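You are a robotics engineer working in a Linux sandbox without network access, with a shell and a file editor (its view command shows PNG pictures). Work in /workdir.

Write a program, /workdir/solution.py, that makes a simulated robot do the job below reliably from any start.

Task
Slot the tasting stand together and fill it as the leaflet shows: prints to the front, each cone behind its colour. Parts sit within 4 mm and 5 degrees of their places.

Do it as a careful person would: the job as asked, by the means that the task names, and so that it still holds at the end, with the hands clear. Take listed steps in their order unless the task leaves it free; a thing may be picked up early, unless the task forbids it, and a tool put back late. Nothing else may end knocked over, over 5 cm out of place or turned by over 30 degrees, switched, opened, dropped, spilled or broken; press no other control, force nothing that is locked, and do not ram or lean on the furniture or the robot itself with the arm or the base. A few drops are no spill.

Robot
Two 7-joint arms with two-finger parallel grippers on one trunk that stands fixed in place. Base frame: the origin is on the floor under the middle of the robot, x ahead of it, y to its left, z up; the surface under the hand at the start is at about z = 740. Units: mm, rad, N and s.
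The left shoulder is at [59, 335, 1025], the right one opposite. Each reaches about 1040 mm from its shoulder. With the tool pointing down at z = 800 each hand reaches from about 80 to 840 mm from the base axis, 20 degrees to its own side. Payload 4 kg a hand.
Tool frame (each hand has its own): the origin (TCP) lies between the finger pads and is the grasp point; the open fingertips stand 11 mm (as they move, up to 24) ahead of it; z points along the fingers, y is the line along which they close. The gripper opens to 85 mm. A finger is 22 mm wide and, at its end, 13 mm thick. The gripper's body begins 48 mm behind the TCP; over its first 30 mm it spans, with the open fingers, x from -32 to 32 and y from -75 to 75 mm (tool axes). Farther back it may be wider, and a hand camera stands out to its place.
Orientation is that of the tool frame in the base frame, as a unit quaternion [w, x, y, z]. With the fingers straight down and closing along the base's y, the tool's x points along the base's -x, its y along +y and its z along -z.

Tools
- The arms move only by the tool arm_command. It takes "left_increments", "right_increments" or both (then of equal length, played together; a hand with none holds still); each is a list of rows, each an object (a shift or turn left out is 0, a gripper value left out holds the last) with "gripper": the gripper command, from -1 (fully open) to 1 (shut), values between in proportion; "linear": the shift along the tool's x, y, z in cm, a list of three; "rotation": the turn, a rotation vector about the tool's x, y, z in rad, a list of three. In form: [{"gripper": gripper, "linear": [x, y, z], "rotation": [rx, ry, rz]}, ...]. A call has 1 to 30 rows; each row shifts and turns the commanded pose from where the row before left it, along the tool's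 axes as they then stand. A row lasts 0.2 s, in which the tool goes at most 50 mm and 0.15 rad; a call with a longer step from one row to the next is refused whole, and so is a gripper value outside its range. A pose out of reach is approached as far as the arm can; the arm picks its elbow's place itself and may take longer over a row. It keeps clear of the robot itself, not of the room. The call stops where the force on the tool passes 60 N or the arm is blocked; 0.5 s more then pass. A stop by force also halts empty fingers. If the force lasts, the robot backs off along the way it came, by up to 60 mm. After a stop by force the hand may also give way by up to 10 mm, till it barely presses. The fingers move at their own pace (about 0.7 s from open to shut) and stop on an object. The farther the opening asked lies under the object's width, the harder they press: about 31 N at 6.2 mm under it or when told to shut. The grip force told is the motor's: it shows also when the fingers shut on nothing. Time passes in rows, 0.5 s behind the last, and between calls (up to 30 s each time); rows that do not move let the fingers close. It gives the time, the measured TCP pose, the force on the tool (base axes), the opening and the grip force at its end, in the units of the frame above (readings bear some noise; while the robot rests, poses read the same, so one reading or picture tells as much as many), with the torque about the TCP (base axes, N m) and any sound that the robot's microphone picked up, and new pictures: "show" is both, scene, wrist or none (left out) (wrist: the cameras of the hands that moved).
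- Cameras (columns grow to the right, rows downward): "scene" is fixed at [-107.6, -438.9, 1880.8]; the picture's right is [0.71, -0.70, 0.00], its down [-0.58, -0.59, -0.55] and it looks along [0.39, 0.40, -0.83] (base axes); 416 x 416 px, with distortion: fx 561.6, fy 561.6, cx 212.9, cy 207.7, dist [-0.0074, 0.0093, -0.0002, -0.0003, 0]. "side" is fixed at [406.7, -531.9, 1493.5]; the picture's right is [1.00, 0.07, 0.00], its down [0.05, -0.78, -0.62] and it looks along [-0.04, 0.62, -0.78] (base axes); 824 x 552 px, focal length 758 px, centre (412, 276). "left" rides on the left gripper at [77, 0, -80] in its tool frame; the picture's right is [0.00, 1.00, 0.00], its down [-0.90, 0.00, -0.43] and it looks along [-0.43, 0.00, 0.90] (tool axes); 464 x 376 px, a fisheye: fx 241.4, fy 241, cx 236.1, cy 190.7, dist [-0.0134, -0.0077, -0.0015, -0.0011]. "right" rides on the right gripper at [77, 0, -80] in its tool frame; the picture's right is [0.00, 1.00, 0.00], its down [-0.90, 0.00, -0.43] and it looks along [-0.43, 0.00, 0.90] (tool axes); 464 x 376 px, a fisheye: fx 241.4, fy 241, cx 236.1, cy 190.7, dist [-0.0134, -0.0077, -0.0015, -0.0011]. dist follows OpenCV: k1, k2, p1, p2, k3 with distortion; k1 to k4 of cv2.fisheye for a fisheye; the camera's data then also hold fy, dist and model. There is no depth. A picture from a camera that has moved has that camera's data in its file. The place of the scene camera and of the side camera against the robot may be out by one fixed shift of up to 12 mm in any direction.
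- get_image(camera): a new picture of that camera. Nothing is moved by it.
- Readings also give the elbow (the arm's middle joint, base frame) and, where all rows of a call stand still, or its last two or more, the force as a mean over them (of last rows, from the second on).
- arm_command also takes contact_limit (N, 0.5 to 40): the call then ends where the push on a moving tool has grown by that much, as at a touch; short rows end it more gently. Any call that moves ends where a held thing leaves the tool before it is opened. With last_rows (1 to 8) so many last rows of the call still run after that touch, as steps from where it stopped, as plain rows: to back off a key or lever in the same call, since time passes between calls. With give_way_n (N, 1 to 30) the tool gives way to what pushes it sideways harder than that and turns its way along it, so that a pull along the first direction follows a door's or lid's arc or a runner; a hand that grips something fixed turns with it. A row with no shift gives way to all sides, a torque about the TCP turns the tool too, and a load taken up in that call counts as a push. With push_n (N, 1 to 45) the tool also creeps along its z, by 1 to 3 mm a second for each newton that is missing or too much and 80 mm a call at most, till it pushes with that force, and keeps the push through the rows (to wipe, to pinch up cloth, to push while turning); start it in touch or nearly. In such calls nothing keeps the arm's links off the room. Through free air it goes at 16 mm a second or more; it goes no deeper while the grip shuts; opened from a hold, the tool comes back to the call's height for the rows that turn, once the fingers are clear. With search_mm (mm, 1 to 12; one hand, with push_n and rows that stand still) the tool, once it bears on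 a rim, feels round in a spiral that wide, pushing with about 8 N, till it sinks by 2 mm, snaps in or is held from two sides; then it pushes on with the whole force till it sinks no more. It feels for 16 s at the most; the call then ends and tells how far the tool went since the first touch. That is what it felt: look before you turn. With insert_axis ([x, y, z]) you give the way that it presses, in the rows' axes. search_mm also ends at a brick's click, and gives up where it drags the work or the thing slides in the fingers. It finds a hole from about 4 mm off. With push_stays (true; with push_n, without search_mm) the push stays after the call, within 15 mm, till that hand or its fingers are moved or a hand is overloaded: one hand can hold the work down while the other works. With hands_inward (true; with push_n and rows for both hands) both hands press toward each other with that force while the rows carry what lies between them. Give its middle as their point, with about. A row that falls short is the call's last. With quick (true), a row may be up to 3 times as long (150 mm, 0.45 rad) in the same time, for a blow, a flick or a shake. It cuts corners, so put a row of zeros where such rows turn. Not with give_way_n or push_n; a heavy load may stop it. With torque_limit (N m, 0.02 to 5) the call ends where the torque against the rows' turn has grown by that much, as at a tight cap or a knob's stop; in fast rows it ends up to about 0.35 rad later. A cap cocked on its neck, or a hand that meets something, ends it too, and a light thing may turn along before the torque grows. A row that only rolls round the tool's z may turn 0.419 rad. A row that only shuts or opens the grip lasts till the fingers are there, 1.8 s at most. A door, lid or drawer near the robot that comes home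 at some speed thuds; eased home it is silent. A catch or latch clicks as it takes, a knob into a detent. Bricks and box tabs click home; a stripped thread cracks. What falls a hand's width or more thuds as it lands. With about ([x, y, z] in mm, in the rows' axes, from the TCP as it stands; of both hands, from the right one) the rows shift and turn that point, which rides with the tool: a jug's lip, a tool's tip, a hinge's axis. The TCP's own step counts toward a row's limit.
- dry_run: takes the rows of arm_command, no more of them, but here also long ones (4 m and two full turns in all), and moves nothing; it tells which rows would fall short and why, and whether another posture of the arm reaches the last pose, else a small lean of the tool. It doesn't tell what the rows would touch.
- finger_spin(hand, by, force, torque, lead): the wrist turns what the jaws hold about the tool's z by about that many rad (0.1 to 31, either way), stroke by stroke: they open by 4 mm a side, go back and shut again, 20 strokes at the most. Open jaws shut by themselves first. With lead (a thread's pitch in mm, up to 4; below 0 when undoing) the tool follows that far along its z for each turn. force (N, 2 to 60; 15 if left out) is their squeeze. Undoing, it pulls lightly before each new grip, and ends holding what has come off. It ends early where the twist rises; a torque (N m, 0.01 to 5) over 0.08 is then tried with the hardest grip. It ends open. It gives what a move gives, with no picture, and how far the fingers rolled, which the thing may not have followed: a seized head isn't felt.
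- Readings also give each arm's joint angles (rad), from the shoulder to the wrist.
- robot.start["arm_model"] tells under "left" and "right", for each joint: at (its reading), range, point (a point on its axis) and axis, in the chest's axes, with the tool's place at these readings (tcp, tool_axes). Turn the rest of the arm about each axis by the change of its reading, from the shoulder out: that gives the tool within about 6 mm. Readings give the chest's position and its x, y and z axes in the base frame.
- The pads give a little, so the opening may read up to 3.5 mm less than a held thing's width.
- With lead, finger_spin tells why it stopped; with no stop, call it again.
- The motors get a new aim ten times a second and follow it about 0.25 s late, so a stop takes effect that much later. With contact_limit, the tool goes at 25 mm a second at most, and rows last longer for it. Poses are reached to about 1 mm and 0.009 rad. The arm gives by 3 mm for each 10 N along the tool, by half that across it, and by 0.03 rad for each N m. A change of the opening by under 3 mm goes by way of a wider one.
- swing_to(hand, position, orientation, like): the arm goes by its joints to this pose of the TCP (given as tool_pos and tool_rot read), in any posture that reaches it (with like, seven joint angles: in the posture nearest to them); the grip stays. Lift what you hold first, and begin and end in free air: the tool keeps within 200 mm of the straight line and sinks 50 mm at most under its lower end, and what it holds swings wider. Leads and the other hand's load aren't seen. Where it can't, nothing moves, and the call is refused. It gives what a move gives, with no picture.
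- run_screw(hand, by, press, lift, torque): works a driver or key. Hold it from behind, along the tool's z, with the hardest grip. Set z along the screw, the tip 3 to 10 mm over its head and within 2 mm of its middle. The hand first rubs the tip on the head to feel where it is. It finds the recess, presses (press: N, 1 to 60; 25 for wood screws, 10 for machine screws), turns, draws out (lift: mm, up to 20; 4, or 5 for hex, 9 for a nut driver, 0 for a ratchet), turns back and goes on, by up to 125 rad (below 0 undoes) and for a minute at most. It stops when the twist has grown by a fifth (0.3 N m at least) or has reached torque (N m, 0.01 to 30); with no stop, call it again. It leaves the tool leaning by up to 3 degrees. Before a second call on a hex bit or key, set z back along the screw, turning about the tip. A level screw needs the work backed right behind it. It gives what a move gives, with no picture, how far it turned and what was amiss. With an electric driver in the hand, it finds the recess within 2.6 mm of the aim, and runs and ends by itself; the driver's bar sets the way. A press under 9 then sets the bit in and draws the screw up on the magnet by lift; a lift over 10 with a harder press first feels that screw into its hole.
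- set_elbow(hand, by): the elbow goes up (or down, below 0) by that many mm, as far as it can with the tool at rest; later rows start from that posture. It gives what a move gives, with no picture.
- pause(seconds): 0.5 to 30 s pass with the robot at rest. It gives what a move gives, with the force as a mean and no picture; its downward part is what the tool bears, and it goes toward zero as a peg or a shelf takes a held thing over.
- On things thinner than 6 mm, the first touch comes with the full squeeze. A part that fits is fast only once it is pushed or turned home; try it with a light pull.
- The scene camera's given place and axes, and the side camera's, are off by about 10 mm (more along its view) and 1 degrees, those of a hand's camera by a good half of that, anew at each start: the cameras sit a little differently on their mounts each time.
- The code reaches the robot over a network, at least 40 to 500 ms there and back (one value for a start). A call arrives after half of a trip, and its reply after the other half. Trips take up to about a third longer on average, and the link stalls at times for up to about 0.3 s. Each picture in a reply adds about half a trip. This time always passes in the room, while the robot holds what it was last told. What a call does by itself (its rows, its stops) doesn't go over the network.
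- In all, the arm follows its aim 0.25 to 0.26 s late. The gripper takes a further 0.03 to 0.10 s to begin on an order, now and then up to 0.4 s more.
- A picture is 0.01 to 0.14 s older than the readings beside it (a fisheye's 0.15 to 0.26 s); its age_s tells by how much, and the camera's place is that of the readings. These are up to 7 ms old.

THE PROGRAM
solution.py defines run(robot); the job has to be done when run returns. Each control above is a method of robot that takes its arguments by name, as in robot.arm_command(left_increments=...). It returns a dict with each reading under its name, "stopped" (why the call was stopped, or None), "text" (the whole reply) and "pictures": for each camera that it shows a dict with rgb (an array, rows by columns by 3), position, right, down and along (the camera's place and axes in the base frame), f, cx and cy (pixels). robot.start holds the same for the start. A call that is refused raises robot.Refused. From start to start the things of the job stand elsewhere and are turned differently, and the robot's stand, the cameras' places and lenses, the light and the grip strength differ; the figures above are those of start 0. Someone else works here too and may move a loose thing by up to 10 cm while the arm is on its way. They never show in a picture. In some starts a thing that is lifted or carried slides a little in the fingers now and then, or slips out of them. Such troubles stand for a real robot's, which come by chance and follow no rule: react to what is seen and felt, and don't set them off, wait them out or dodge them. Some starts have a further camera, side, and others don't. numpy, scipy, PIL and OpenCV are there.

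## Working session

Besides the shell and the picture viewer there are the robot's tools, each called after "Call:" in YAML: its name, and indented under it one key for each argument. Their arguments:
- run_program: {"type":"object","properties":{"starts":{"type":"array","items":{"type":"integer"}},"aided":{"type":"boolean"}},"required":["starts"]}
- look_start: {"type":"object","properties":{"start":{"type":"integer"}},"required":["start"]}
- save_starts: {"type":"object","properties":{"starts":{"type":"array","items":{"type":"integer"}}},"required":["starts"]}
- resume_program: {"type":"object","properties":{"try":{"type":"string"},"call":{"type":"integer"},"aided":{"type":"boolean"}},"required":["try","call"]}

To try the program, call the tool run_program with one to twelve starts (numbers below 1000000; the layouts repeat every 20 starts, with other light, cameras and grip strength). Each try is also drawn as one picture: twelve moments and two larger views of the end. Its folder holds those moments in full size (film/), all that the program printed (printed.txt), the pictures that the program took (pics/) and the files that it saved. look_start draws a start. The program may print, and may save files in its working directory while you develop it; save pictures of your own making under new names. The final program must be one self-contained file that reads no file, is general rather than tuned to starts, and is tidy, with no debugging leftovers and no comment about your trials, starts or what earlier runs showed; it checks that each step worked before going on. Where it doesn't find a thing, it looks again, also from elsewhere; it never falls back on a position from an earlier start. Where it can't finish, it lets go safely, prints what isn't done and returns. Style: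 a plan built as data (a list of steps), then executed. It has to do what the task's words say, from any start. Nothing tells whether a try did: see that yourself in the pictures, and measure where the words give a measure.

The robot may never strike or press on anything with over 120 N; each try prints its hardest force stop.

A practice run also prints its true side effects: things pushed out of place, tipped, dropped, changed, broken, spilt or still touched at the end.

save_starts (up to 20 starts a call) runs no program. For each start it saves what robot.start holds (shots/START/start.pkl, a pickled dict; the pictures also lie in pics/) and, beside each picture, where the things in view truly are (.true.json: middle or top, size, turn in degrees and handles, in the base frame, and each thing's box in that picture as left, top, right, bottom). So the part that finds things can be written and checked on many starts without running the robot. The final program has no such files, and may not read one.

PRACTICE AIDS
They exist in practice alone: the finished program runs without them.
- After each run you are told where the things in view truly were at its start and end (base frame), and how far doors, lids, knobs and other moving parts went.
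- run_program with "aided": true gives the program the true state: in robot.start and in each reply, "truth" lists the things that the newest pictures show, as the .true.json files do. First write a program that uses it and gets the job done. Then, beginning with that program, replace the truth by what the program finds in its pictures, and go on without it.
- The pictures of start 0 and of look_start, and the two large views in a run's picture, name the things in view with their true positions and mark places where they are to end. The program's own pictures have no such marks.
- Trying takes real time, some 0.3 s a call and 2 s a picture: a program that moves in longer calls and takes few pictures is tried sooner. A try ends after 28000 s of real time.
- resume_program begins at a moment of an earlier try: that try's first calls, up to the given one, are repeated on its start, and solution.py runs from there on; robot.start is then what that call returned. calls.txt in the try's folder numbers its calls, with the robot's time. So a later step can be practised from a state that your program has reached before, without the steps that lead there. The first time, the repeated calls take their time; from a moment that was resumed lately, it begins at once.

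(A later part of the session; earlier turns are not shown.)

```bash
cd /workdir/dev; cat p4_arm.py
```

```text
# ---------------------------------------------------------------- the arms

FULL_OPENING = 85.0
LONGEST_REACH = 722.0
ROW_TURN = 0.14
SLIDE = 18.0
HOVER = SLIDE + 8
LOW_THINGS, TALL_THINGS, CEILING = TABLE + 55, TABLE + 140, TABLE + 420
ROBOT = Boxes.of([(-90, 70, -70, 70, TABLE, 1900)] + [(0, 120, y - 60, y + 60, TABLE, 940) for y in (-330, 330)])
TABLE_TOP = Boxes.of([(-200, 1200, -1200, 1200, TABLE - 100, TABLE)])


class Trouble(Exception):
    """A step didn't work out."""


class Blocked(Trouble):
    """A hand met something on its way."""


class Moved(Trouble):
    """A thing isn't where it was last seen."""

    def __init__(self, name):
        super().__init__("the %s isn't where it was" % name)
        self.name = name


def airspace_floor(height):
    """All the room over the table up to a height."""
    return Boxes.of([(150, 1200, -1200, 1200, TABLE, height)])


def pointing(position, yaw, lean=0.0):
    """A tool pose with the fingers down, leaning by lean towards the heading yaw."""
    return shift(*position) @ turn(z=yaw) @ turn(y=180 - lean)


def finger_reach(opening):
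    """How far the fingertips stand ahead of the TCP."""
    return math.sqrt(57.1 ** 2 - (opening / 2 - 4.9) ** 2) - 32.8


def gripper_value(opening):
    return float(np.clip(1 - 2 * opening / FULL_OPENING, -1, 1))


def gripper_boxes(opening):
    half, tip = opening / 2, finger_reach(opening)
    spans = [(-32, 32, -60, 60, -78, -48), (-40, 40, -46, 46, -170, -78), (-58, -28, -22, 22, -127, -82),
             (38, 88, -48, 48, -185, -128), (84, 100, -22, 22, -125, -86)]
    for side in (-1, 1):
        spans += [(-11, 11, side * half, side * (half + 13), tip - 28, tip),
                  (-14, 14, side * half, side * (half + 32), tip - 58, tip - 28),
                  (-19, 19, side * 8, side * (half + 14), -48, tip - 50),
                  (-18, 18, side * 56, side * 78, -97, -35)]
    return Boxes.join([Boxes.of(spans), Boxes.of([(-17, 17, -17, 17, -36, -2)]).at(MOUNT)])


def between(start, end, yaw=None, step=30.0):
    """Poses along a straight line, turning by yaw about the vertical and by the rest as the tool leans."""
    if yaw is None:
        yaw = swing_angle(start, end)
    rest = rotation_vector(inverse(start) @ turn(z=-yaw) @ end)
    line = end[:3, 3] - start[:3, 3]
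    count = max(1, math.ceil(np.linalg.norm(line) / step),
                math.ceil((abs(math.radians(yaw)) + np.linalg.norm(rest)) / ROW_TURN))
    return [frame(start[:3, 3] + share * line, (turn(z=share * yaw) @ start)[:3, :3] @ rotation_matrix(share * rest))
            for share in np.arange(1, count + 1) / count]


def swing_angle(start, end):
    return wrap(math.degrees(math.atan2(end[1, 1], end[0, 1]) - math.atan2(start[1, 1], start[0, 1])))


def rows_through(start, poses):
    rows = []
    for pose in poses:
        twist = to_twist(inverse(start) @ pose)
        rows.append({"linear": (twist[:3] / 10).tolist(), "rotation": twist[3:].tolist()})
        start = pose
    return rows


class Arm:
    """One arm: its kinematics, its latest readings and what it holds."""

    def __init__(self, name, start):
        model = start["arm_model"][name]
        chest = frame(start["chest position"], np.array(start["chest axes"]).T)
        self.name, self.side = name, 1 if name == "left" else -1
        self.axes = unit(model["axis"]) @ chest[:3, :3].T
        self.points = carry(chest, model["point"])
        self.rest, self.limits = np.array(model["at"]), np.array(model["range"])
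        self.rest_tool = chest @ frame(model["tcp"], np.array(model["tool_axes"]).T)
        self.wrist = carry(inverse(self.rest_tool), self.points[5])
        self.camera = Camera()
        self.bias = np.zeros(3)
        self.load = self.kind = self.grip = self.source = None
        self.read(start)
        self.mount_readings = []

    def read(self, reply):
        w, x, y, z = reply[self.name + "_tool_rot"]
        self.reading = np.array(reply[self.name + "_tool_pos"], float)
        self.tool = frame(self.reading + self.bias, Rotation.from_quat([x, y, z, w]).as_matrix())
        self.joints = np.array(reply[self.name + "_joint angles"], float)
        self.opening = float(reply[self.name + "_grip_width"])
        self.force = np.array(reply[self.name + "_force"], float)
        if self.load:
            self.load.pose = self.tool @ inverse(self.grip)

    def chain(self, joints):
        """The tool's pose, and a point and the axis of each joint."""
        rotation, origin = np.eye(3), np.zeros(3)
        points, axes = np.empty((7, 3)), np.empty((7, 3))
        for index, (point, axis, angle) in enumerate(zip(self.points, self.axes, joints - self.rest)):
            points[index], axes[index] = rotation @ point + origin, rotation @ axis
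            rotation = rotation @ rotation_matrix(axis * angle)
            origin = points[index] - rotation @ point
        return frame(origin, rotation) @ self.rest_tool, points, axes

    def follow(self, joints, goal, rounds=3, fixed=None):
        """The joints after the least motion that brings the tool to the goal, or None."""
        for _ in range(rounds + 1):
            tool, points, axes = self.chain(joints)
            error = np.concatenate([(goal[:3, 3] - tool[:3, 3]) / 300,
                                    cv2.Rodrigues(goal[:3, :3] @ tool[:3, :3].T)[0][:, 0]])
            if np.linalg.norm(error) < 0.004:
                return joints
            jacobian = np.vstack([np.cross(axes, tool[:3, 3] - points).T / 300, axes.T])
            if fixed is not None:
                jacobian[:, fixed] = 0
            step = jacobian.T @ np.linalg.solve(jacobian @ jacobian.T + 1e-4 * np.eye(6), error)
            joints = joints + step / max(1.0, np.abs(step).max() / 0.5)
        return None

    def stretch(self, tool):
        """The distance from the shoulder to the wrist."""
        return float(np.linalg.norm(carry(tool, self.wrist) - self.points[1]))

    def to_limits(self, joints):
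        return float(min((joints - self.limits[:, 0]).min(), (self.limits[:, 1] - joints).min()))

    def posture(self, tool):
        """The joints for a tool pose with the elbow straight up, or None."""
        if not 270 < self.stretch(tool) < LONGEST_REACH:
            return None
        towards = carry(tool, self.wrist) - self.points[1]
        joints = np.array([math.atan2(towards[1], towards[0]) * self.axes[0, 2], 0.6, 0, 1.3, 0, 1.2, 0])
        joints[6] = math.radians(swing_angle(self.chain(joints)[0], tool)) * np.sign(self.chain(joints)[2][6, 2])
        joints = self.follow(joints, tool, 25, fixed=2)
        if joints is None:
            return None
        joints = np.radians(wrap(np.degrees(joints)))
        return joints if self.to_limits(joints) > 0.12 else None

    def links(self, joints):
        tool, points, _ = self.chain(joints)
        return Boxes.join([Boxes.around(points[1], points[3], 50), Boxes.around(points[3], points[5], 48),
                           Boxes.around(points[5], carry(tool, (0, 0, -200)), 44)])

    def boxes(self):
        return Boxes.join([self.links(self.joints), gripper_boxes(self.opening).at(self.tool)])


class Cell:
    """The robot and what it knows of the things around it."""

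    def __init__(self, robot):
        self.robot = robot
        self.arms = [Arm(name, robot.start) for name in ("left", "right")]
        self.things = {}
        self.placed = set()
        self.homes = {}  # where the parts waited that have left their places
        self.random = np.random.default_rng(0)
        self.calibrated = False

    def other(self, arm):
        return self.arms[arm is self.arms[0]]

    def holder(self):
        return next((arm for arm in self.arms if arm.load), None)

    def learn(self, found):
        """Take in things that were found, or their new places."""
        for thing in found:
            self.things.setdefault(thing.name, thing).pose = thing.pose

    def things_but(self, names):
        return [thing for name, thing in self.things.items() if name not in names]

    def obstacles(self, *ignored):
        return Boxes.join([ROBOT, TABLE_TOP]
                          + [thing.boxes() for thing in self.things.values() if thing not in ignored])

    def screens(self, *ignored):
        """What may stand in the way of a camera."""
        return Boxes.join(thing.boxes() for thing in self.things.values()
                          if thing not in ignored and thing.name not in ("leaflet", "unseen things"))

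    def call(self, control, **arguments):
        """Use one of the robot's controls, take in its readings and see that what was held still is."""
        try:
            reply = getattr(self.robot, control)(**arguments)
        except self.robot.Refused as refusal:
            raise Trouble("a move was refused (%s)" % refusal) from refusal
        for arm in self.arms:
            arm.read(reply)
        self.check_loads()
        return reply

    def check_loads(self):
        for arm in self.arms:
            if arm.load and arm.opening < 0.4 * arm.kind.width:
                part, arm.load = arm.load, None
                part.pose = shift(z=TABLE - part.boxes().corners[..., 2].min()) @ part.pose
                raise Trouble("the %s slipped out of the hand" % part.name)

    def look(self, arm):
        """A picture from the hand at rest; the camera's place also tells the small error of the tool's reading."""
        reply = self.call("arm_command", **{arm.name + "_increments": [{}] * 2}, show="wrist")
        picture = reply["pictures"][arm.name]
        if not self.calibrated:
            arm.mount_readings.append(arm.tool[:3, :3].T @ (picture["position"] - arm.reading))
            arm.camera.mount[:3, 3] = np.mean(arm.mount_readings[-4:], axis=0)
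        view = View(arm.camera, picture)
        arm.bias = view.tool[:3, 3] - arm.reading
        arm.read(reply)
        if arm.camera.white is None:
            arm.camera.white = view.table_colour()
        view.robot = Boxes.join([gripper_boxes(arm.opening).at(arm.tool), self.other(arm).boxes()])
        return view

    # ---- moves

    def command(self, arm, rows, **options):
        """Play the rows; returns why they were stopped, or None."""
        for first in range(0, len(rows), 30):
            reply = self.call("arm_command", **{arm.name + "_increments": rows[first:first + 30]}, **options)
            if reply["stopped"]:
                return reply["stopped"]
        return None

    def straight(self, arm, goal, step=30.0, **options):
        return self.command(arm, rows_through(arm.tool, between(arm.tool, goal, step=step)) + [{}, {}], **options)

    def nudge(self, arm, offset, step=5.0, **options):
        """Shift the commanded pose by an offset in base axes."""
        count = max(1, math.ceil(np.linalg.norm(offset) / step))
        row = {"linear": (arm.tool[:3, :3].T @ np.asarray(offset, float) / count / 10).tolist()}
        return self.command(arm, [row] * count + [{}, {}], **options)

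    def settle(self, arm, goal, tolerance, point=(0, 0, 0)):
        """Go to a nearby pose, then take out the error left at a point of the tool by small shifts alone."""
        distance, angle = gap(arm.tool, goal)
        stopped = (distance > 3 or angle > 0.5) and self.straight(arm, goal, 8.0, contact_limit=6)
        for _ in range(4):
            if stopped or np.linalg.norm(arm.force) > 8:
                raise Blocked("the %s hand met something" % arm.name)
            error = carry(goal, point) - carry(arm.tool, point)
            if np.linalg.norm(error[:2]) < tolerance and abs(error[2]) < 3 * tolerance:
                return
            stopped = self.nudge(arm, error, contact_limit=6)

    def set_opening(self, arm, opening):
        self.command(arm, [{"gripper": gripper_value(opening)}, {}])

    def open_safely(self, arm, opening):
        """Set the opening, first taking the hand away if the fingers would have no room."""
        if abs(arm.opening - opening) > 2:
            around = Boxes.join([self.obstacles(), self.other(arm).boxes()])
            if gripper_boxes(opening).at(arm.tool).clearance(around) < 4:
                self.park(arm)
            self.set_opening(arm, opening)

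    # ---- routes

    def margins(self, arm, joints, tool, hand, obstacles, rival):
        """How far the hand keeps from the obstacles, the forearm from the things, and both from the other arm."""
        moved, links = hand.at(tool), arm.links(joints)
        return np.array([moved.clearance(obstacles, 10), links[1:].clearance(obstacles[len(ROBOT.centres):], 10),
                         Boxes.join([moved, links]).clearance(rival, 15)])

    def trace(self, arm, joints, poses, scene, least):
        """The joints at the end of the poses, or None if a limit or an obstacle is in the way."""
        track, spare = [], min(0.03, arm.to_limits(joints) - 0.02)
        for pose in poses:
            joints = arm.follow(joints, pose, 5) if arm.stretch(pose) < LONGEST_REACH + 6 else None
            if joints is None or arm.to_limits(joints) < spare:
                return None
            track.append(joints)
        if all(np.all(self.margins(arm, angles, pose, *scene) >= least) for pose, angles in zip(poses, track)):
            return joints
        return None

    def route(self, arm, goal, floor):
        """The poses of a way up, across over the floor height and down to the goal, or None."""
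        start, hand = arm.tool, self.hand_boxes(arm)
        obstacles = self.obstacles(arm.load)
        scene = hand, obstacles, self.other(arm).boxes()
        beneath = Boxes.join([obstacles, airspace_floor(floor)])
        rises = sorted(((up, down) for up in range(0, 271, 30) for down in range(0, 271, 30)), key=sum)
        least = self.margins(arm, arm.joints, start, *scene) - 2
        least[0] = min(least[0], hand.at(goal).clearance(obstacles) - 2)
        yaw, heads = swing_angle(start, goal), {}
        for up, down in rises:
            first, last = shift(z=up) @ start, shift(z=down) @ goal
            if (arm.stretch(last) > LONGEST_REACH or last[2, 3] > max(CEILING, goal[2, 3])
                    or first[2, 3] > max(CEILING, start[2, 3])
                    or min(hand.at(pose).clearance(beneath) for pose in (first, last)) < 10):
                continue
            if up not in heads:
                head = between(start, first) if up else []
                heads[up] = head, self.trace(arm, arm.joints, head, scene, least)
            head, raised = heads[up]
            if raised is None:
                continue
            for turning in (yaw, yaw - math.copysign(360, yaw)):
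                across = between(first, last, turning)
                if any(hand.at(pose).clearance(beneath) < 10 for pose in across[::-3]):
                    break
                arrived = self.trace(arm, raised, across, scene, (8, *least[1:]))
                tail = between(last, goal) if down else []
                if arrived is not None and self.trace(arm, arrived, tail, scene, least) is not None:
                    return head + across + tail
        return None

    def hand_boxes(self, arm):
        """The hand and its load, with room for the load to slide down between the pads."""
        hand = gripper_boxes(arm.opening)
        if not arm.load:
            return hand
        return Boxes.join([hand] + [arm.load.shape.boxes.at(inverse(arm.grip) @ shift(z=-slide))
                                    for slide in (0, SLIDE)])

    def try_travel(self, arm, goal):
        poses = next(filter(None, (self.route(arm, goal, floor) for floor in (TALL_THINGS, LOW_THINGS))), None)
        if poses is None:
            return False
        if self.command(arm, rows_through(arm.tool, poses) + [{}, {}]):
            raise Blocked("the %s arm didn't get through" % arm.name)
        return gap(arm.tool, goal)[0] < 12

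    def travel(self, arm, goal):
        """Go to a pose through free air, if need be with the other arm parked and by way of the own parking place."""
        if self.try_travel(arm, goal):
            return
        other = self.other(arm)
        if not any(self.park(mover) and self.try_travel(arm, goal) for mover in (other, arm, other)):
            raise Trouble("no free way for the %s arm" % arm.name)

    def park(self, arm):
        """Take the arm out to its own side, high up and with its wrist unwound; tells whether it got there."""
        places = [np.array([x, arm.side * y, 1090.0]) for x, y in ((290, 640), (400, 560), (450, 400))]
        if np.linalg.norm(arm.tool[:3, 3] - places[0]) > 20:
            yaws = [180 + arm.side * 50 + extra for extra in (0, -60, 60, -120, 120)]
            if not any(self.try_travel(arm, pointing(place, yaw)) for place in places for yaw in yaws):
                return False
        self.raise_elbow(arm)
        return True

    def raise_elbow(self, arm):
        joints = arm.posture(arm.tool)
        if joints is not None and abs(arm.joints[2]) > 0.3 and abs(joints[6] - arm.joints[6]) < 2:
            x, y, z, w = Rotation.from_matrix(arm.tool[:3, :3]).as_quat()
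            with suppress(self.robot.Refused):
                arm.read(self.robot.swing_to(hand=arm.name, position=arm.reading.tolist(),
                                             orientation=[w, x, y, z], like=joints.tolist()))

    def aim(self, arm, target, distance, yaw, lean):
        """The tool pose from which the camera sees the target a little over the picture's middle."""
        tool = pointing((0, 0, 0), yaw, lean)
        tool[:3, 3] = np.asarray(target) - carry(tool @ MOUNT, (0, -0.1 * distance, distance))
        return tool

    def is_free(self, arm, tool, margin=15.0):
        joints = arm.posture(tool)
        if joints is None:
            return False
        hand = self.hand_boxes(arm).at(tool)
        return (hand.clearance(self.obstacles(arm.load)) > margin
                and Boxes.join([hand, arm.links(joints)]).clearance(self.other(arm).boxes()) > 25)

    def go_to_any(self, arm, poses, movers):
        """Go to the first of the poses that the arm can get to, parking the movers in turn while there is none."""
        for mover in (*movers, None):
            free = list(islice((tool for tool in poses if self.is_free(arm, tool)), 5))
            if any(self.try_travel(arm, tool) for tool in free):
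                return True
            if mover and (free or mover is not arm):
                self.park(mover)
        return False
```

```bash
cd /workdir/dev; cat p5_survey.py
```

```text
# ---------------------------------------------------------------- finding the things

WORK_AREA = (180, 760, -520, 520)
RACK_PITCH = 42.0
RACK_BOARDS = ("sign board", "rear side board", "front side board", "label rail")
CARRIER_HOLES = (-113.5, -37.8, 37.8, 113.5)
ON_TABLE = freedom(10, 10, 0.02, 0.002, 0.002, 5)
IN_RACK = freedom(8, 3, 1, 3, 0.3, 2)
UPRIGHT = freedom(8, 8, 1.5, 1, 1, 0.01)
ANY_WAY = freedom(8, 8, 8, 6, 6, 6)


def around(pose, reach):
    x, y = pose[:2, 3]
    return x - reach, x + reach, y - reach, y + reach


def borne_out(cell, thing, views, play, guesses=(), least=0.55, reaches=(8, 5, 3, 2)):
    """Fit the thing from its pose and, unless that does well, from other guesses too.

    If the views bear out none of the fits, the thing keeps its pose.
    """
    before, screens = thing.pose, cell.screens(thing)
    best, found = 0.0, before
    for guess in [before, *guesses]:
        thing.pose = guess
        support = fit(thing, views, screens, play, reaches)
        score = evidence(support) * (1 if guess is before else 0.85)
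        if overall(support) >= least and score > best:
            best, found = score, thing.pose
        if guess is before and overall(support) > 0.8:
            break
    thing.pose = found
    return best > 0


def look_over(cell, point, yaw=0.0):
    """A view from high above a point of the table, with the free hand that gets there best."""
    point = np.array([point[0], point[1], TABLE])
    for arm in sorted(cell.arms, key=lambda arm: -arm.side * point[1]):
        if not arm.load:
            cell.open_safely(arm, FULL_OPENING)
            towards = unit((arm.points[1] - point) * (1, 1, 0))
            poses = [shift(*(closer * towards)) @ cell.aim(arm, point, distance, yaw + extra, -10)
                     for closer in (0, 60, 120, 180) for distance in (400, 350) for extra in (0, 30, -30)]
            if cell.go_to_any(arm, poses, (cell.other(arm), arm)):
                return [cell.look(arm)]
    return []


def look_at(cell, point, bearing, distance=260.0):
    """A slanting view of a point by a free hand, along a bearing (degrees) or close to it."""
    for arm in sorted(cell.arms, key=lambda arm: -arm.side * point[1]):
        if not arm.load:
            cell.open_safely(arm, FULL_OPENING)
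            poses = [cell.aim(arm, point, distance + further, bearing + extra + flip, lean)
                     for extra in (0, 25, -25, 50, -50) for further in (0, 50)
                     for flip, lean in ((0, 20), (0, 8), (180, -58))]
            if cell.go_to_any(arm, poses, (cell.other(arm), arm)):
                return [cell.look(arm)]
    return []


def look_around(cell, thing, bearing=55):
    """Two slanting views of a thing, one from either side."""
    point = np.array([*thing.pose[:2, 3], max(thing.pose[2, 3], TABLE + 50)])
    return look_at(cell, point, bearing, 300) + look_at(cell, point, -bearing, 300)


def overview(cell):
    """A view of the table from high above with each hand."""
    for arm in cell.arms:
        cell.set_opening(arm, FULL_OPENING)
    views = []
    for arm in sorted(cell.arms, key=lambda arm: arm.side * arm.tool[1, 3]):
        poses = [pointing((400, arm.side * y, 1080), yaw, -10) for y in (190, 250) for yaw in (0, 20, -20)]
        cell.go_to_any(arm, poses, (arm,))
        views.append(cell.look(arm))
    return views


def find_plinth(cell, views, area):
    """The plinth, turned the way that its slots and pocket bear out best, and what stands on it."""
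    known = cell.things.get("plinth")
    others = cell.screens(known, *(cell.things[name] for name in cell.placed))
    score, pose = search(views, PLINTH_MARKS, area, range(0, 180, 4), others)
    if score < 0.25:
        return []
    ways = [Thing("plinth", PLINTH, pose @ turn(z=angle)) for angle in (0, 180)]
    support = {way: overall(fit(way, views, others, ON_TABLE, (10, 6, 4, 2))) for way in ways}
    plinth = min(ways, key=lambda way: gap(way.pose, known.pose)[1]) if cell.placed else max(ways, key=support.get)
    if cell.calibrated and support[plinth] < 0.3:
        return []
    return [plinth] + [cell.things[name].moved(plinth.pose @ inverse(known.pose)) for name in cell.placed]


def far_edge(plinth):
    return plinth.pose[0, 3] + plinth.boxes().extents[0, 0]


def find_leaflet(cell, views, area):
    score, pose = search(views, LEAFLET_MARKS, area, range(-98, -81, 4), cell.screens())
    return [Thing("leaflet", LEAFLET, pose)] if score > 0.4 else []


def find_rack(cell, views, area):
    """The rack and the boards still in it, from the sign at its back."""
    waiting = [name for name in RACK_BOARDS if name not in cell.homes]
    marks = SIGN_MARKS if "rear side board" in waiting else SIGN_MARKS[:-1]
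    score, pose = search(views, marks, area, range(-180, 180, 4))
    if score < 0.55:
        return []
    sign = Thing("sign board", SIGN, pose @ shift(z=THICK))
    rack = RACK.boxes.at(pose @ shift(y=-1.5 * RACK_PITCH))
    if overall(fit(sign, views, rack, freedom(8, 8, 1, 0.5, 0.3, 4))) < 0.3:
        return []
    found = sign.pose @ shift(0, -1.5 * RACK_PITCH, -THICK)
    if "rack" in cell.things:
        before = cell.things["rack"].pose
        found = min((found, sign.pose @ turn(z=180) @ shift(0, -1.5 * RACK_PITCH, -THICK)),
                    key=lambda way: gap(way, before)[1])
        return [cell.things[name].moved(found @ inverse(before)) for name in waiting + ["rack"]]
    shapes = (SIGN, SIDE, SIDE, make_rail(CONE_COLOURS))
    return [Thing("rack", RACK, found)] + [Thing(name, shape, sign.pose @ shift(y=-row * RACK_PITCH))
                                           for row, (name, shape) in enumerate(zip(RACK_BOARDS, shapes))]


def find_shelf(cell, views, area):
    score, pose = search(views, SHELF_MARKS, area, range(0, 180, 3))
    if score < 0.45:
        return []
    shelf = Thing("cone shelf", SHELF, pose @ shift(z=14))
    others = cell.screens(cell.things.get("cone shelf"), cell.things.get("shelf rest"))
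    if overall(fit(shelf, views, others, ON_TABLE)) < 0.35:
        return []
    return [shelf, Thing("shelf rest", SHELF_REST, shelf.pose @ shift(z=-14))]


def find_cones(cell, views, area):
    """The carrier, by the row of cones still in it, and which cone stands where."""
    colours = [colour for colour in CONE_COLOURS if colour + " cone" not in cell.homes]
    known = cell.things.get("carrier")
    others = cell.screens(known, *(cell.things.get(colour + " cone") for colour in colours))
    if known:
        holes = [(inverse(known.pose) @ cell.things[colour + " cone"].pose)[0, 3] for colour in colours]
        yaws = heading(known.pose) + (np.arange(-45, 46, 3) if len(holes) > 1 else np.zeros(1))
    else:
        holes, yaws = CARRIER_HOLES, range(0, 180, 3)
    row = [(points + (x, 0, 0), paint, weight / len(holes))
           for x in holes for points, paint, weight in cone_marks("cone")]
    score, carrier = search(views, row, area, yaws, others)
    table = [[search(views, cone_marks(colour), around(carrier @ shift(x), 8), [0], others, 2.0) for x in holes]
             for colour in colours]
    order = max(permutations(range(len(holes))), key=lambda order: sum(row[k][0] for row, k in zip(table, order)))
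    cones = [Thing(colour + " cone", Cone(colour), row[k][1] @ shift(z=85 - CONE_SUNK))
             for colour, row, k in zip(colours, table, order)]
    supports = [fit(cone, views, others, UPRIGHT, (8, 6, 4, 3)) for cone in cones]
    if score < 0.4 or overall(sum(supports, [])) < 0.5:
        return []
    places, weights = np.take(holes, order), np.array([evidence(support) + 1 for support in supports])
    along, across = np.array([(inverse(carrier) @ cone.pose)[:2, 3] for cone in cones]).T
    slope, aside = np.polyfit(places, across, 1, w=weights) if len(cones) > 1 else (0.0, across[0])
    carrier = carrier @ shift(np.average(along - places, weights=weights ** 2), aside) @ turn(z=math.degrees(slope))
    for cone, x in zip(cones, places):
        cone.pose = carrier @ shift(x, 0, 85 - CONE_SUNK)
    return cones + [Thing("carrier", CARRIER, carrier)]


def find_pot(cell, views, area):
    """Of the places where something like toothpicks shows, the one where the pot's edges do too."""
    others = cell.screens(cell.things.get("toothpick pot"))
    best, found = 0.0, []
    for score, pose in islice(peaks(views, POT_MARKS, area, [0], others), 6):
        pot = Thing("toothpick pot", Pot(), pose)
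        support = overall(fit(pot, views, others, UPRIGHT, (5, 3, 2)))
        dbg('   pot?', round(score, 2), round(support, 2), pose[:2, 3])
        if score > 0.5 and support > 0.52 and score * support ** 2 > best:
            best, found = score * support ** 2, [pot]
    return found


def locate(cell, name, finder, views, area):
    """Find a thing and those that go with it; while it doesn't show, add views from other places."""
    x0, x1, y0, y1 = area
    for along, across, yaw in ((0.5, 0.75, 0), (0.5, 0.25, 0), (0.75, 0.5, 60), (0.25, 0.5, -60), (None,) * 3):
        found = finder(cell, views, area) if views else []
        if found:
            cell.learn(found)
            return
        if yaw is not None:
            views += look_over(cell, (x0 + along * (x1 - x0), y0 + across * (y1 - y0)), yaw)
    raise Trouble("can't find the " + name)


def calibrate(cell):
    """Look at the plinth from all sides with each hand, and so learn where the cameras really sit."""
    plinth, views = cell.things["plinth"], []
    middle = carry(plinth.pose, (0, 0, PLINTH_TOP))
    for arm in cell.arms:
        cell.park(cell.other(arm))
        towards = unit((arm.points[1] - middle) * (1, 1, 0))
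        for yaw, lean, aside in ((0, 15, 0), (90, -25, 0), (180, -10, 90), (180, 10, -90), (270, -20, 0)):
            target = middle + carry(turn(z=yaw), (0, aside, 0))
            poses = [shift(*(closer * towards)) @ cell.aim(arm, target, distance, yaw + extra, lean)
                     for closer in (0, 50, 100, 150) for distance in (255, 285) for extra in (0, -20, 20)]
            if cell.go_to_any(arm, poses, (arm,)):
                views.append(cell.look(arm))
    cameras, start, results = [arm.camera for arm in cell.arms], plinth.pose, []
    for angle in (0, 180):
        plinth.pose = start @ turn(z=angle)
        for camera in cameras:
            camera.offset = np.eye(4)
        support = fit(plinth, views, Boxes.of([]), freedom(20, 20, 0.1, 0.01, 0.01, 5),
                      (36, 28, 20, 14, 9, 5, 3, 2, 1.5), cameras)
        results.append((support, plinth.pose, [camera.offset for camera in cameras]))
    support, plinth.pose, offsets = max(results, key=lambda result: overall(result[0]))
    agreeing = [view.camera for view, (share, count) in zip(views, support) if share > 0.6 and count > 40]
    cell.calibrated = all(agreeing.count(camera) >= 3 for camera in cameras)
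    for camera, offset in zip(cameras, offsets):
        camera.offset = offset if cell.calibrated else np.eye(4)
    if not cell.calibrated:
        raise Trouble("the pictures of the plinth don't agree")
    return views


def read_prints(cell):
    """Turn the rail's and the sign's frames so that their prints are in front; returns the labels' order."""
    rack, rail, sign = (cell.things[name] for name in ("rack", "label rail", "sign board"))
    views = look_at(cell, carry(rack.pose, (0, 0, 60)), heading(rack.pose) + 90)
    before = sign.pose
    borne_out(cell, sign, views, freedom(8, 8, 0.3, 0.1, 0.1, 3))
    for name in ("rack", *RACK_BOARDS[1:]):
        cell.things[name].pose = sign.pose @ inverse(before) @ cell.things[name].pose
    views = [view for view in views if unit(carry(inverse(rail.pose), view.eye))[1] < -0.25]

    def shares(part, paint, xs, zs):
        return max((view.share(paint, carry(part.pose, grid(xs, [-THICK / 2], zs))) for view in views), default=0.0)

    labels = np.array([[shares(rail, colour, x + np.arange(-15, 16, 5), (28, 33, 38)) for x in HOLES]
                       for colour in CONE_COLOURS])
    plain, lettered = (shares(sign, paint, np.arange(-90, 91, 2), np.arange(92, 112, 2)) for paint in ("red", "gold"))
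    dbg('labels', labels.round(2).tolist(), 'sign', plain, lettered)
    if plain > 0.9 and lettered < 0.01:
        sign.pose = sign.pose @ turn(z=180)
    if views and labels.max() < 0.15:
        rail.pose = rail.pose @ turn(z=180)
    order = max(permutations(range(4)), key=lambda rows: labels[rows, range(4)].sum())
    colours = [CONE_COLOURS[row] for row in order] if labels[order, range(4)].mean() > 0.3 else CONE_COLOURS
    rail.shape = make_rail(colours)
    return colours


def survey(cell):
    """Find all the things of the job, starting afresh if that fails; returns the labels' order."""
    for tries_left in (2, 1, 0):
        try:
            find_all(cell)
            return read_prints(cell)
        except Trouble:
            dbg('TROUBLE survey')
            if not tries_left:
                raise
            for arm in cell.arms:
                cell.park(arm)


def find_all(cell):
    cell.things = {"unseen things": Thing("unseen things", UNSEEN, np.eye(4))}
    views = overview(cell)
    locate(cell, "plinth", find_plinth, views, WORK_AREA)
    x, y = far_edge(cell.things["plinth"]), cell.things["plinth"].pose[1, 3]
    cell.things["leaflet"] = Thing("leaflet", LEAFLET, shift(x + 20, y, TABLE) @ turn(z=-90))
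    views += calibrate(cell)
    x, y = far_edge(cell.things["plinth"]), cell.things["plinth"].pose[1, 3]
    cell.learn(find_leaflet(cell, views, (x, x + 200, y - 120, y + 120)))
    for name, finder in (("board rack", find_rack), ("cone shelf", find_shelf), ("cones", find_cones),
                         ("toothpick pot", find_pot)):
        locate(cell, name, finder, views, WORK_AREA)
    del cell.things["unseen things"]


def match_stray(cell, part, views, point, guesses):
    """Put the part in the pose near a point that the views bear out best; tells whether there is one.

    Edges next to the outlines of other things don't count.
    """
    screens = cell.screens(part).grown(3.0)
    poses, centre = hunt(views, part.shape, cell.things_but([part.name]), point, cell.random)
    flips = [shift(*centre) @ flip @ shift(*-centre) for flip in (turn(), turn(x=180), turn(y=180), turn(z=180))]

    def match(guess):
        trial = Thing(part.name, part.shape, guess)
        support = fit(trial, views, screens, ANY_WAY, (6, 4, 3, 2))
        return evidence(support) * overall(support) ** 2 * (1 + 0.1 * trial.pose[2, 2]), overall(support), trial.pose

    best = max(map(match, [*guesses, *(pose @ flip for pose in poses for flip in flips)]), key=lambda row: row[0])
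    _, share, pose = max([best, *(match(best[2] @ shift(x)) for x in range(-36, 37, 9))], key=lambda row: row[0])
    if share > 0.64:
        part.pose = pose
    return share > 0.64


def follow_shoved(cell, views):
    """See where the rack and the shelf are now, which a falling part may have shoved."""
    for name, play, finder in (("sign board", IN_RACK, find_rack), ("cone shelf", ON_TABLE, find_shelf)):
        thing = cell.things[name]
        if name not in cell.homes and not borne_out(cell, thing, views, play, least=0.65):
            cell.learn(finder(cell, views, around(thing.pose, 50)))


def find_stray(cell, part, seat):
    """Look for a part that may lie in any way, first where it was last known; returns the views that show it."""
    home = cell.homes.get(part.name, part.pose)
    guesses = [part.pose, seat] + [home @ shift(x) for x in range(-36, 37, 12)]
    for x, y in (part.pose[:2, 3], home[:2, 3], (330, 0), (600, 150), (600, -150), (330, 300), (330, -300)):
        for arm in cell.arms:
            cell.park(arm)
        point = np.array([x, y, TABLE + 30])
        views = look_over(cell, point)
        for bearing in (0, 70, -70):
            views += look_at(cell, point, bearing, 330)
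        dbg('STRAY', part.name, [view.id for view in views], point)
        follow_shoved(cell, views)
        if views and match_stray(cell, part, views, point, guesses):
            dbg('FOUND', part.name, part.boxes().corners.mean((0, 1)), part.pose[:3, 2])
            return views
    raise Trouble("can't find the " + part.name)


def find_again(cell, name):
    """Look for a thing, from above and from two sides, first near the place where it was last seen."""
    finders = {"plinth": find_plinth, "cone shelf": find_shelf, "toothpick pot": find_pot}
    finder = finders.get(name, find_rack if name in RACK_BOARDS else find_cones)
    thing = cell.things[{find_rack: "rack", find_cones: "carrier"}.get(finder, name)]
    views = look_over(cell, thing.pose[:2, 3]) + look_around(cell, thing)
    try:
        locate(cell, name, finder, views, around(thing.pose, 170))
    except Trouble:
        locate(cell, name, finder, views, WORK_AREA)
```

```bash
cd /workdir/dev; cat p6_job.py
```

```text
# ---------------------------------------------------------------- the plan

LEANS = (0, -15, 15, -30, 30)
ANY_TURN = tuple(range(0, 360, 15))
LONGEST_DROP = 26.0


@dataclass(eq=False)
class Kind:
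    """How a kind of part is handled. The fingers close along its y."""
    width: float        # between the pads
    gape: float         # the opening on the way to it and from it
    height: float       # of the point where it is held, over its origin
    bites: tuple        # how far the fingertips may reach past that point, the best first
    top: float          # its own height
    lift: float         # the rise that takes it clear of where it waits or sits
    depth: float        # how far over its seat it first meets the stand
    press: float        # the force that seats it; 0 for what just rests there
    symmetry: tuple     # the turns that leave it the same
    play: np.ndarray    # its freedom where it waits
    clamps: list        # where else the pads can close on it: (a frame with that line as its y, the width there)

    @property
    def is_round(self):
        return self.symmetry is ANY_TURN


@dataclass(eq=False)
class Step:
    part: str
    kind: Kind
    seat: np.ndarray    # in the plinth's frame
    halts: tuple = ()   # seats where it may change hands if no single hand can do the step


ALONG_X, ALONG_Z = turn(z=90), turn(x=90)
SIDE_CLAMPS = ([(shift(x, 0, z), THICK) for x, z in ((0, 88), (30, 83), (58, 45), (25, 8))]
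               + [(shift(z=z) @ ALONG_X, width) for z, width in ((7, 80), (95, 24), (99, 24), (103, 24))]
               + [(shift(57, 0, 53) @ ALONG_Z, 74.5)])
RAIL_CLAMPS = ([(shift(x, 0, 30 if abs(x) > 100 else 40), THICK) for x in (0, -45, 45, -90, 90, -123, 123)]
               + [(shift(x, 0, 25) @ ALONG_Z, 50) for x in (0, -50, 50, -90, 90, -122, 122, -131, 131)])
SIGN_CLAMPS = [(shift(x, 0, z), THICK) for x, z in ((0, 122), (-60, 120), (60, 120), (-122, 60), (122, 60),
                                                    (0, 10), (-70, 10), (70, 10))]
SHELF_CLAMPS = ([(shift(x, 0, 3), 52) for x in (0, 25, 53, 80, 120)]
                + [(shift(104, y, 3) @ ALONG_Z, THICK) for y in (-18, 18)])
CONE_CLAMPS = [(shift(z=CONE_HEIGHT - 4), 2 * CONE_RADIUS), (shift(z=55), 31)]
POT_CLAMPS = [(shift(z=z), 2 * POT_RADIUS) for z in (33, 7)]

SIDE_KIND = Kind(THICK, 14, SHOULDER, (25, 11), 99, 32, TAB, 8, (0, 180), IN_RACK, SIDE_CLAMPS)
RAIL_KIND = Kind(THICK, 24, 38, (17, 12), 50, 46, 2 * NOTCH, 8, (0,), IN_RACK, RAIL_CLAMPS)
SIGN_KIND = Kind(THICK, 24, 110, (15,), 134, 46, 2 * NOTCH, 8, (0,), IN_RACK, SIGN_CLAMPS)
SHELF_KIND = Kind(52, 62, 3, (15, 10), THICK, 25, 9, 6, (0, 180), ON_TABLE, SHELF_CLAMPS)
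CONE_KIND = Kind(2 * CONE_RADIUS, 56, CONE_HEIGHT, (26, 21, 16, 11), CONE_HEIGHT, 85, CONE_SUNK, 0, ANY_TURN, UPRIGHT,
                 CONE_CLAMPS)
POT_KIND = Kind(2 * POT_RADIUS, 40, 31, (12, 7), 58, 30, POCKET_DEPTH, 5, ANY_TURN, UPRIGHT, POT_CLAMPS)

SIDE_FOOT = PLINTH_TOP - TAB
HUNG = SIDE_FOOT + SHOULDER - 2 * NOTCH
SHELF_FOOT = SIDE_FOOT + SHOULDER


def make_plan(cell, colours):
    """The leaflet's steps. Cones go into every other hole first, which leaves the fingers the most room."""
    plinth, rack = cell.things["plinth"], cell.things["rack"]
    near, far = sorted((shift(x, SLOT_Y, SIDE_FOOT) @ turn(z=90) for x in (-SLOT_X, SLOT_X)),
                       key=lambda seat: gap(plinth.pose @ seat, rack.pose)[0])
    return [
        Step("front side board", SIDE_KIND, far, (near,)),
        Step("rear side board", SIDE_KIND, near),
        Step("label rail", RAIL_KIND, shift(0, SLOT_Y - NOTCH_Y, HUNG)),
        Step("cone shelf", SHELF_KIND, shift(0, SLOT_Y, SHELF_FOOT)),
        Step("sign board", SIGN_KIND, shift(0, SLOT_Y + NOTCH_Y, HUNG)),
        *[Step(colours[hole] + " cone", CONE_KIND, shift(HOLES[hole], SLOT_Y, SHELF_FOOT + THICK - CONE_SUNK))
          for hole in (0, 2, 1, 3)],
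        Step("toothpick pot", POT_KIND, shift(*POCKET, PLINTH_TOP - POCKET_DEPTH)),
    ]


# ---------------------------------------------------------------- choosing a hand and a hold


@dataclass
class Choice:
    cost: float
    arm: Arm
    grip: np.ndarray    # the tool in the part's frame
    standoff: float     # how far over its hold the hand stops to look
    take: np.ndarray    # the turn of the part's frame for picking it up
    seat: np.ndarray    # the part's place in the plinth's frame


def holds(kind):
    """The ways to hold a part, the best first: (cost, the tool in its frame, the standoff)."""
    flips = (0,) if 180 in kind.symmetry else (0, 180)
    return sorted(((abs(lean) / 12 + (kind.bites[0] - bite) / 4,
                    pointing((0, 0, kind.height), flip, lean) @ shift(z=bite - finger_reach(kind.width)),
                    kind.top - kind.height + bite + 22)
                   for lean in LEANS for flip in flips for bite in kind.bites), key=lambda hold: hold[0])


def finger_play(kind):
    return (kind.gape - kind.width) / 2 - 1.8


def evasion(tool, hand, obstacles, play):
    """The shift along the closing line, within the play, that keeps the hand clearest: (clearance, shift)."""
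    best = (-np.inf, 0.0)
    for y in sorted(set(np.linspace(-play, play, 5)), key=abs):
        clearance = hand.at(tool @ shift(y=y)).clearance(obstacles, 5.0)
        if clearance > best[0] + 0.1:
            best = (clearance, y)
        if clearance >= 5.0 or clearance < -2 * play:
            break
    return best


def release_height(tool, kind, obstacles):
    """How far over its seat a part that just rests there is let go, so that the fingers stay clear."""
    hand, height = gripper_boxes(kind.gape), 0.0
    while not kind.press and height < LONGEST_DROP:
        missing = 2.0 - hand.at(shift(z=height) @ tool).clearance(obstacles, 5.0)
        if missing <= 0:
            break
        height += max(missing, 1.0)
    return min(height, LONGEST_DROP)


def strain(arm, tool, kind, rise, obstacles, play=0.0):
    """How awkward it is to come down on a pose from so far above; infinite if it can't be done.

    Where the fingers have play, they may as a last resort edge a loose neighbour aside by as much.
    """
    top = shift(z=rise) @ tool
    if arm.stretch(top) > LONGEST_REACH:
        return np.inf
    hand = gripper_boxes(kind.gape)
    clearance = np.inf
    for height in (0, rise / 3, 2 * rise / 3, rise):
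        clearance = min(clearance, evasion(shift(z=height) @ tool, hand, obstacles, play)[0])
        if clearance < 0.5 - min(2 * play, 4.5):
            return np.inf
    postures = [arm.posture(pose) for pose in (tool, top)]
    if any(joints is None for joints in postures) or arm.links(postures[0])[1:].clearance(obstacles) < 15:
        return np.inf
    return (max(arm.stretch(top) - 650, 0) / 25 + max(380 - arm.stretch(tool), 0) / 25
            + (5 - clearance) / 2 + 30 * (clearance < 0.5)
            + 4 * max(abs(postures[0][6]) - 2.2, 0) + max(-arm.side * tool[1, 3] - 100, 0) / 60)


def easiest(options):
    """The least of (cost, angle) pairs, stopping at the first that costs next to nothing."""
    best = (np.inf, 0)
    for option in options:
        best = min(best, option)
        if best[0] < 0.05:
            break
    return best


def placing(cell, step, arm, grip, obstacles):
    """The easiest turn in which to set the part in its seat with this grip: (strain, angle)."""
    def option(angle):
        tool = cell.things["plinth"].pose @ step.seat @ turn(z=angle) @ grip
        early = release_height(tool, step.kind, obstacles)
        rise = step.kind.depth + HOVER - early
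        return strain(arm, shift(z=early) @ tool, step.kind, rise, obstacles) + (early / 10) ** 2, angle

    return easiest(map(option, step.kind.symmetry))


def choose(cell, step):
    """The easiest way for one hand to take the upright part to its seat, or None."""
    part, kind = cell.things[step.part], step.kind
    obstacles = cell.obstacles(part)
    best = None
    for own, grip, standoff in holds(kind):
        for arm in cell.arms:
            if best and best.cost <= own:
                return best
            picking, take = easiest((strain(arm, part.pose @ turn(z=angle) @ grip, kind, max(standoff, kind.lift),
                                            obstacles, finger_play(kind)), angle) for angle in kind.symmetry)
            if own + picking < (best.cost if best else np.inf):
                setting, put = placing(cell, step, arm, grip, obstacles)
                if own + picking + setting < (best.cost if best else np.inf):
                    best = Choice(own + picking + setting, arm, grip, standoff, turn(z=take), step.seat @ turn(z=put))
    return best


# ---------------------------------------------------------------- choosing how to take up a fallen part

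STANDOFF = 60.0
STEEPEST = 68.0
ROLLS = (0, -12, 12, -24, 24)


@dataclass(eq=False)
class Catch:
    arm: Arm
    kind: Kind          # with the width and the gape of this grip
    grip: np.ndarray    # the tool in the part's frame
    take: np.ndarray    # the turn of the part's frame for it


def is_from_above(grip):
    return grip[2, 2] < -0.8


def clamp_grips(kind, bites, rolls=(0,)):
    """The ways for the pads to close on a part: (cost, the kind with that width, the tool in its frame).

    Only on a wide hold can the hand be rolled against the part.
    """
    for clamp, width in kind.clamps:
        held = replace(kind, width=width, gape=min(width + 9, FULL_OPENING))
        for lean, flip, bite, roll in product(range(0, 360, 15), (0, 180), bites, rolls if width > 45 else (0,)):
            depth = bite + width / 2 * abs(math.sin(math.radians(roll)))
            grip = clamp @ pointing((0, 0, 0), flip, lean) @ turn(x=roll) @ shift(z=depth - finger_reach(width))
            yield 8 / bite + abs(clamp[0, 3]) / 60 + abs(roll) / 6 + 3 * (not is_from_above(grip)), held, grip


def can_come_in(kind, tool, obstacles):
    hand = gripper_boxes(kind.gape)
    return all(hand.at(tool @ shift(z=-back)).clearance(obstacles, 2.0) > 1 for back in np.linspace(0, STANDOFF, 4))


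def can_grip(kind, grip, shape):
    """Whether the open hand is clear of the part, and the pads then have enough of it between them."""
    pads = gripper_boxes(kind.width - 14).at(grip)
    return can_come_in(kind, grip, shape.boxes) and pads.clearance(shape.boxes) < -4.5


def can_reach(arm, tools, obstacles):
    postures = (arm.posture(tool) for tool in tools)
    return all(joints is not None and arm.links(joints)[1:].clearance(obstacles) > 15 for joints in postures)


def catches(cell, step):
    """The ways to close a hand on the part as it lies, the best first. Chance varies them from try to try.

    Last come those in which the fingertips may touch what the part lies on.
    """
    part, ranked = cell.things[step.part], []
    for cost, kind, grip in clamp_grips(step.kind, (20, 13, 9, 6, 3, 2), (0,) if step.kind.is_round else ROLLS):
        for take in (turn(z=angle) for angle in step.kind.symmetry):
            tilt = math.degrees(math.acos(np.clip(-(part.pose @ take @ grip)[2, 2], -1, 1)))
            if tilt < STEEPEST:
                ranked.append((cost + (tilt / 28) ** 2 + cell.random.random() / 2, kind, grip, take))
    surroundings, offered = [cell.obstacles(part).at(shift(z=-slack)) for slack in (0.0, 2.5)], set()
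    for obstacles, (_, kind, grip, take) in product(surroundings, sorted(ranked, key=lambda row: row[0])):
        tool = part.pose @ take @ grip
        arms = [arm for arm in cell.arms if (id(grip), arm) not in offered]
        if (arms and can_come_in(kind, tool, obstacles) and can_grip(kind, grip, part.shape)
                and gripper_boxes(kind.width).at(tool).clearance(obstacles, 2.0) > -0.5):
            for arm in sorted(arms, key=lambda arm: -arm.side * tool[1, 3]):
                if can_reach(arm, (tool, tool @ shift(z=-STANDOFF)), obstacles):
                    offered.add((id(grip), arm))
                    yield Catch(arm, kind, grip, take)


def meetings(cell, giving, taking):
    """Poses in the air in which the part can pass from one hand to the other, each coming from its own side."""
    first, second = giving.grip[:3, 2], taking.grip[:3, 2]
    hands = [gripper_boxes(catch.kind.gape).at(catch.grip) for catch in (giving, taking)]
    if abs(first @ second) > 0.72 or hands[0].clearance(hands[1]) < 4:
        return
    down, across, side = unit(first + second), unit(first - second), giving.arm.side
    level = frame(rotation=np.array([-side * np.cross(down, across), -side * across, -down]))
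    centre = shift(*-(giving.grip + taking.grip)[:3, 3] / 2)
    obstacles = Boxes.join([ROBOT, airspace_floor(TABLE + 195), cell.things["leaflet"].boxes()])
    for yaw, x in product((0, 25, -25, 50, -50), (450, 370, 530)):
        pose = shift(x, 0, TABLE + 320) @ turn(z=yaw) @ level @ centre
        if all(hand.at(pose).clearance(obstacles) > 10
               and can_reach(catch.arm, (pose @ catch.grip @ shift(z=-back) for back in (0, STANDOFF)), obstacles)
               for catch, hand in zip((giving, taking), hands)):
            yield pose


def plan_rescue(cell, step):
    """The catches that get the part from where it lies into a hand that can set it down, and its seat."""
    part = cell.things[step.part]
    obstacles = cell.obstacles(part)
    sides = [turn(z=angle) for angle in (0, 180) if angle in step.kind.symmetry]
    grips = [(kind, side @ grip) for _, kind, grip in sorted(clamp_grips(step.kind, (13, 9)), key=lambda row: row[0])
             if can_grip(kind, grip, part.shape) for side in sides]
    grips = [(step.kind, grip) for _, grip, _ in holds(step.kind)] + grips
    takers = {arm: [Catch(arm, kind, grip, turn()) for kind, grip in grips] for arm in cell.arms}

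    @cache
    def seat_for(catch):
        if is_from_above(catch.grip):
            setting, put = placing(cell, replace(step, kind=catch.kind), catch.arm, catch.grip, obstacles)
            if setting < np.inf:
                return step.seat @ turn(z=put)
        return None

    def chains(chain, passes):
        last = chain[-1]
        if seat_for(last) is not None:
            yield chain
        elif passes:
            for taking in takers[cell.other(last.arm)]:
                if (passes > 1 or is_from_above(taking.grip)) and any(True for _ in meetings(cell, last, taking)):
                    yield from chains(chain + [taking], passes - 1)

    for passes, count in ((1, 300), (2, 12)):
        for catch in islice(catches(cell, step), count):
            for chain in chains([catch], passes):
                return chain, seat_for(chain[-1])
    raise Trouble("no hand can take the %s to its place" % step.part)
```

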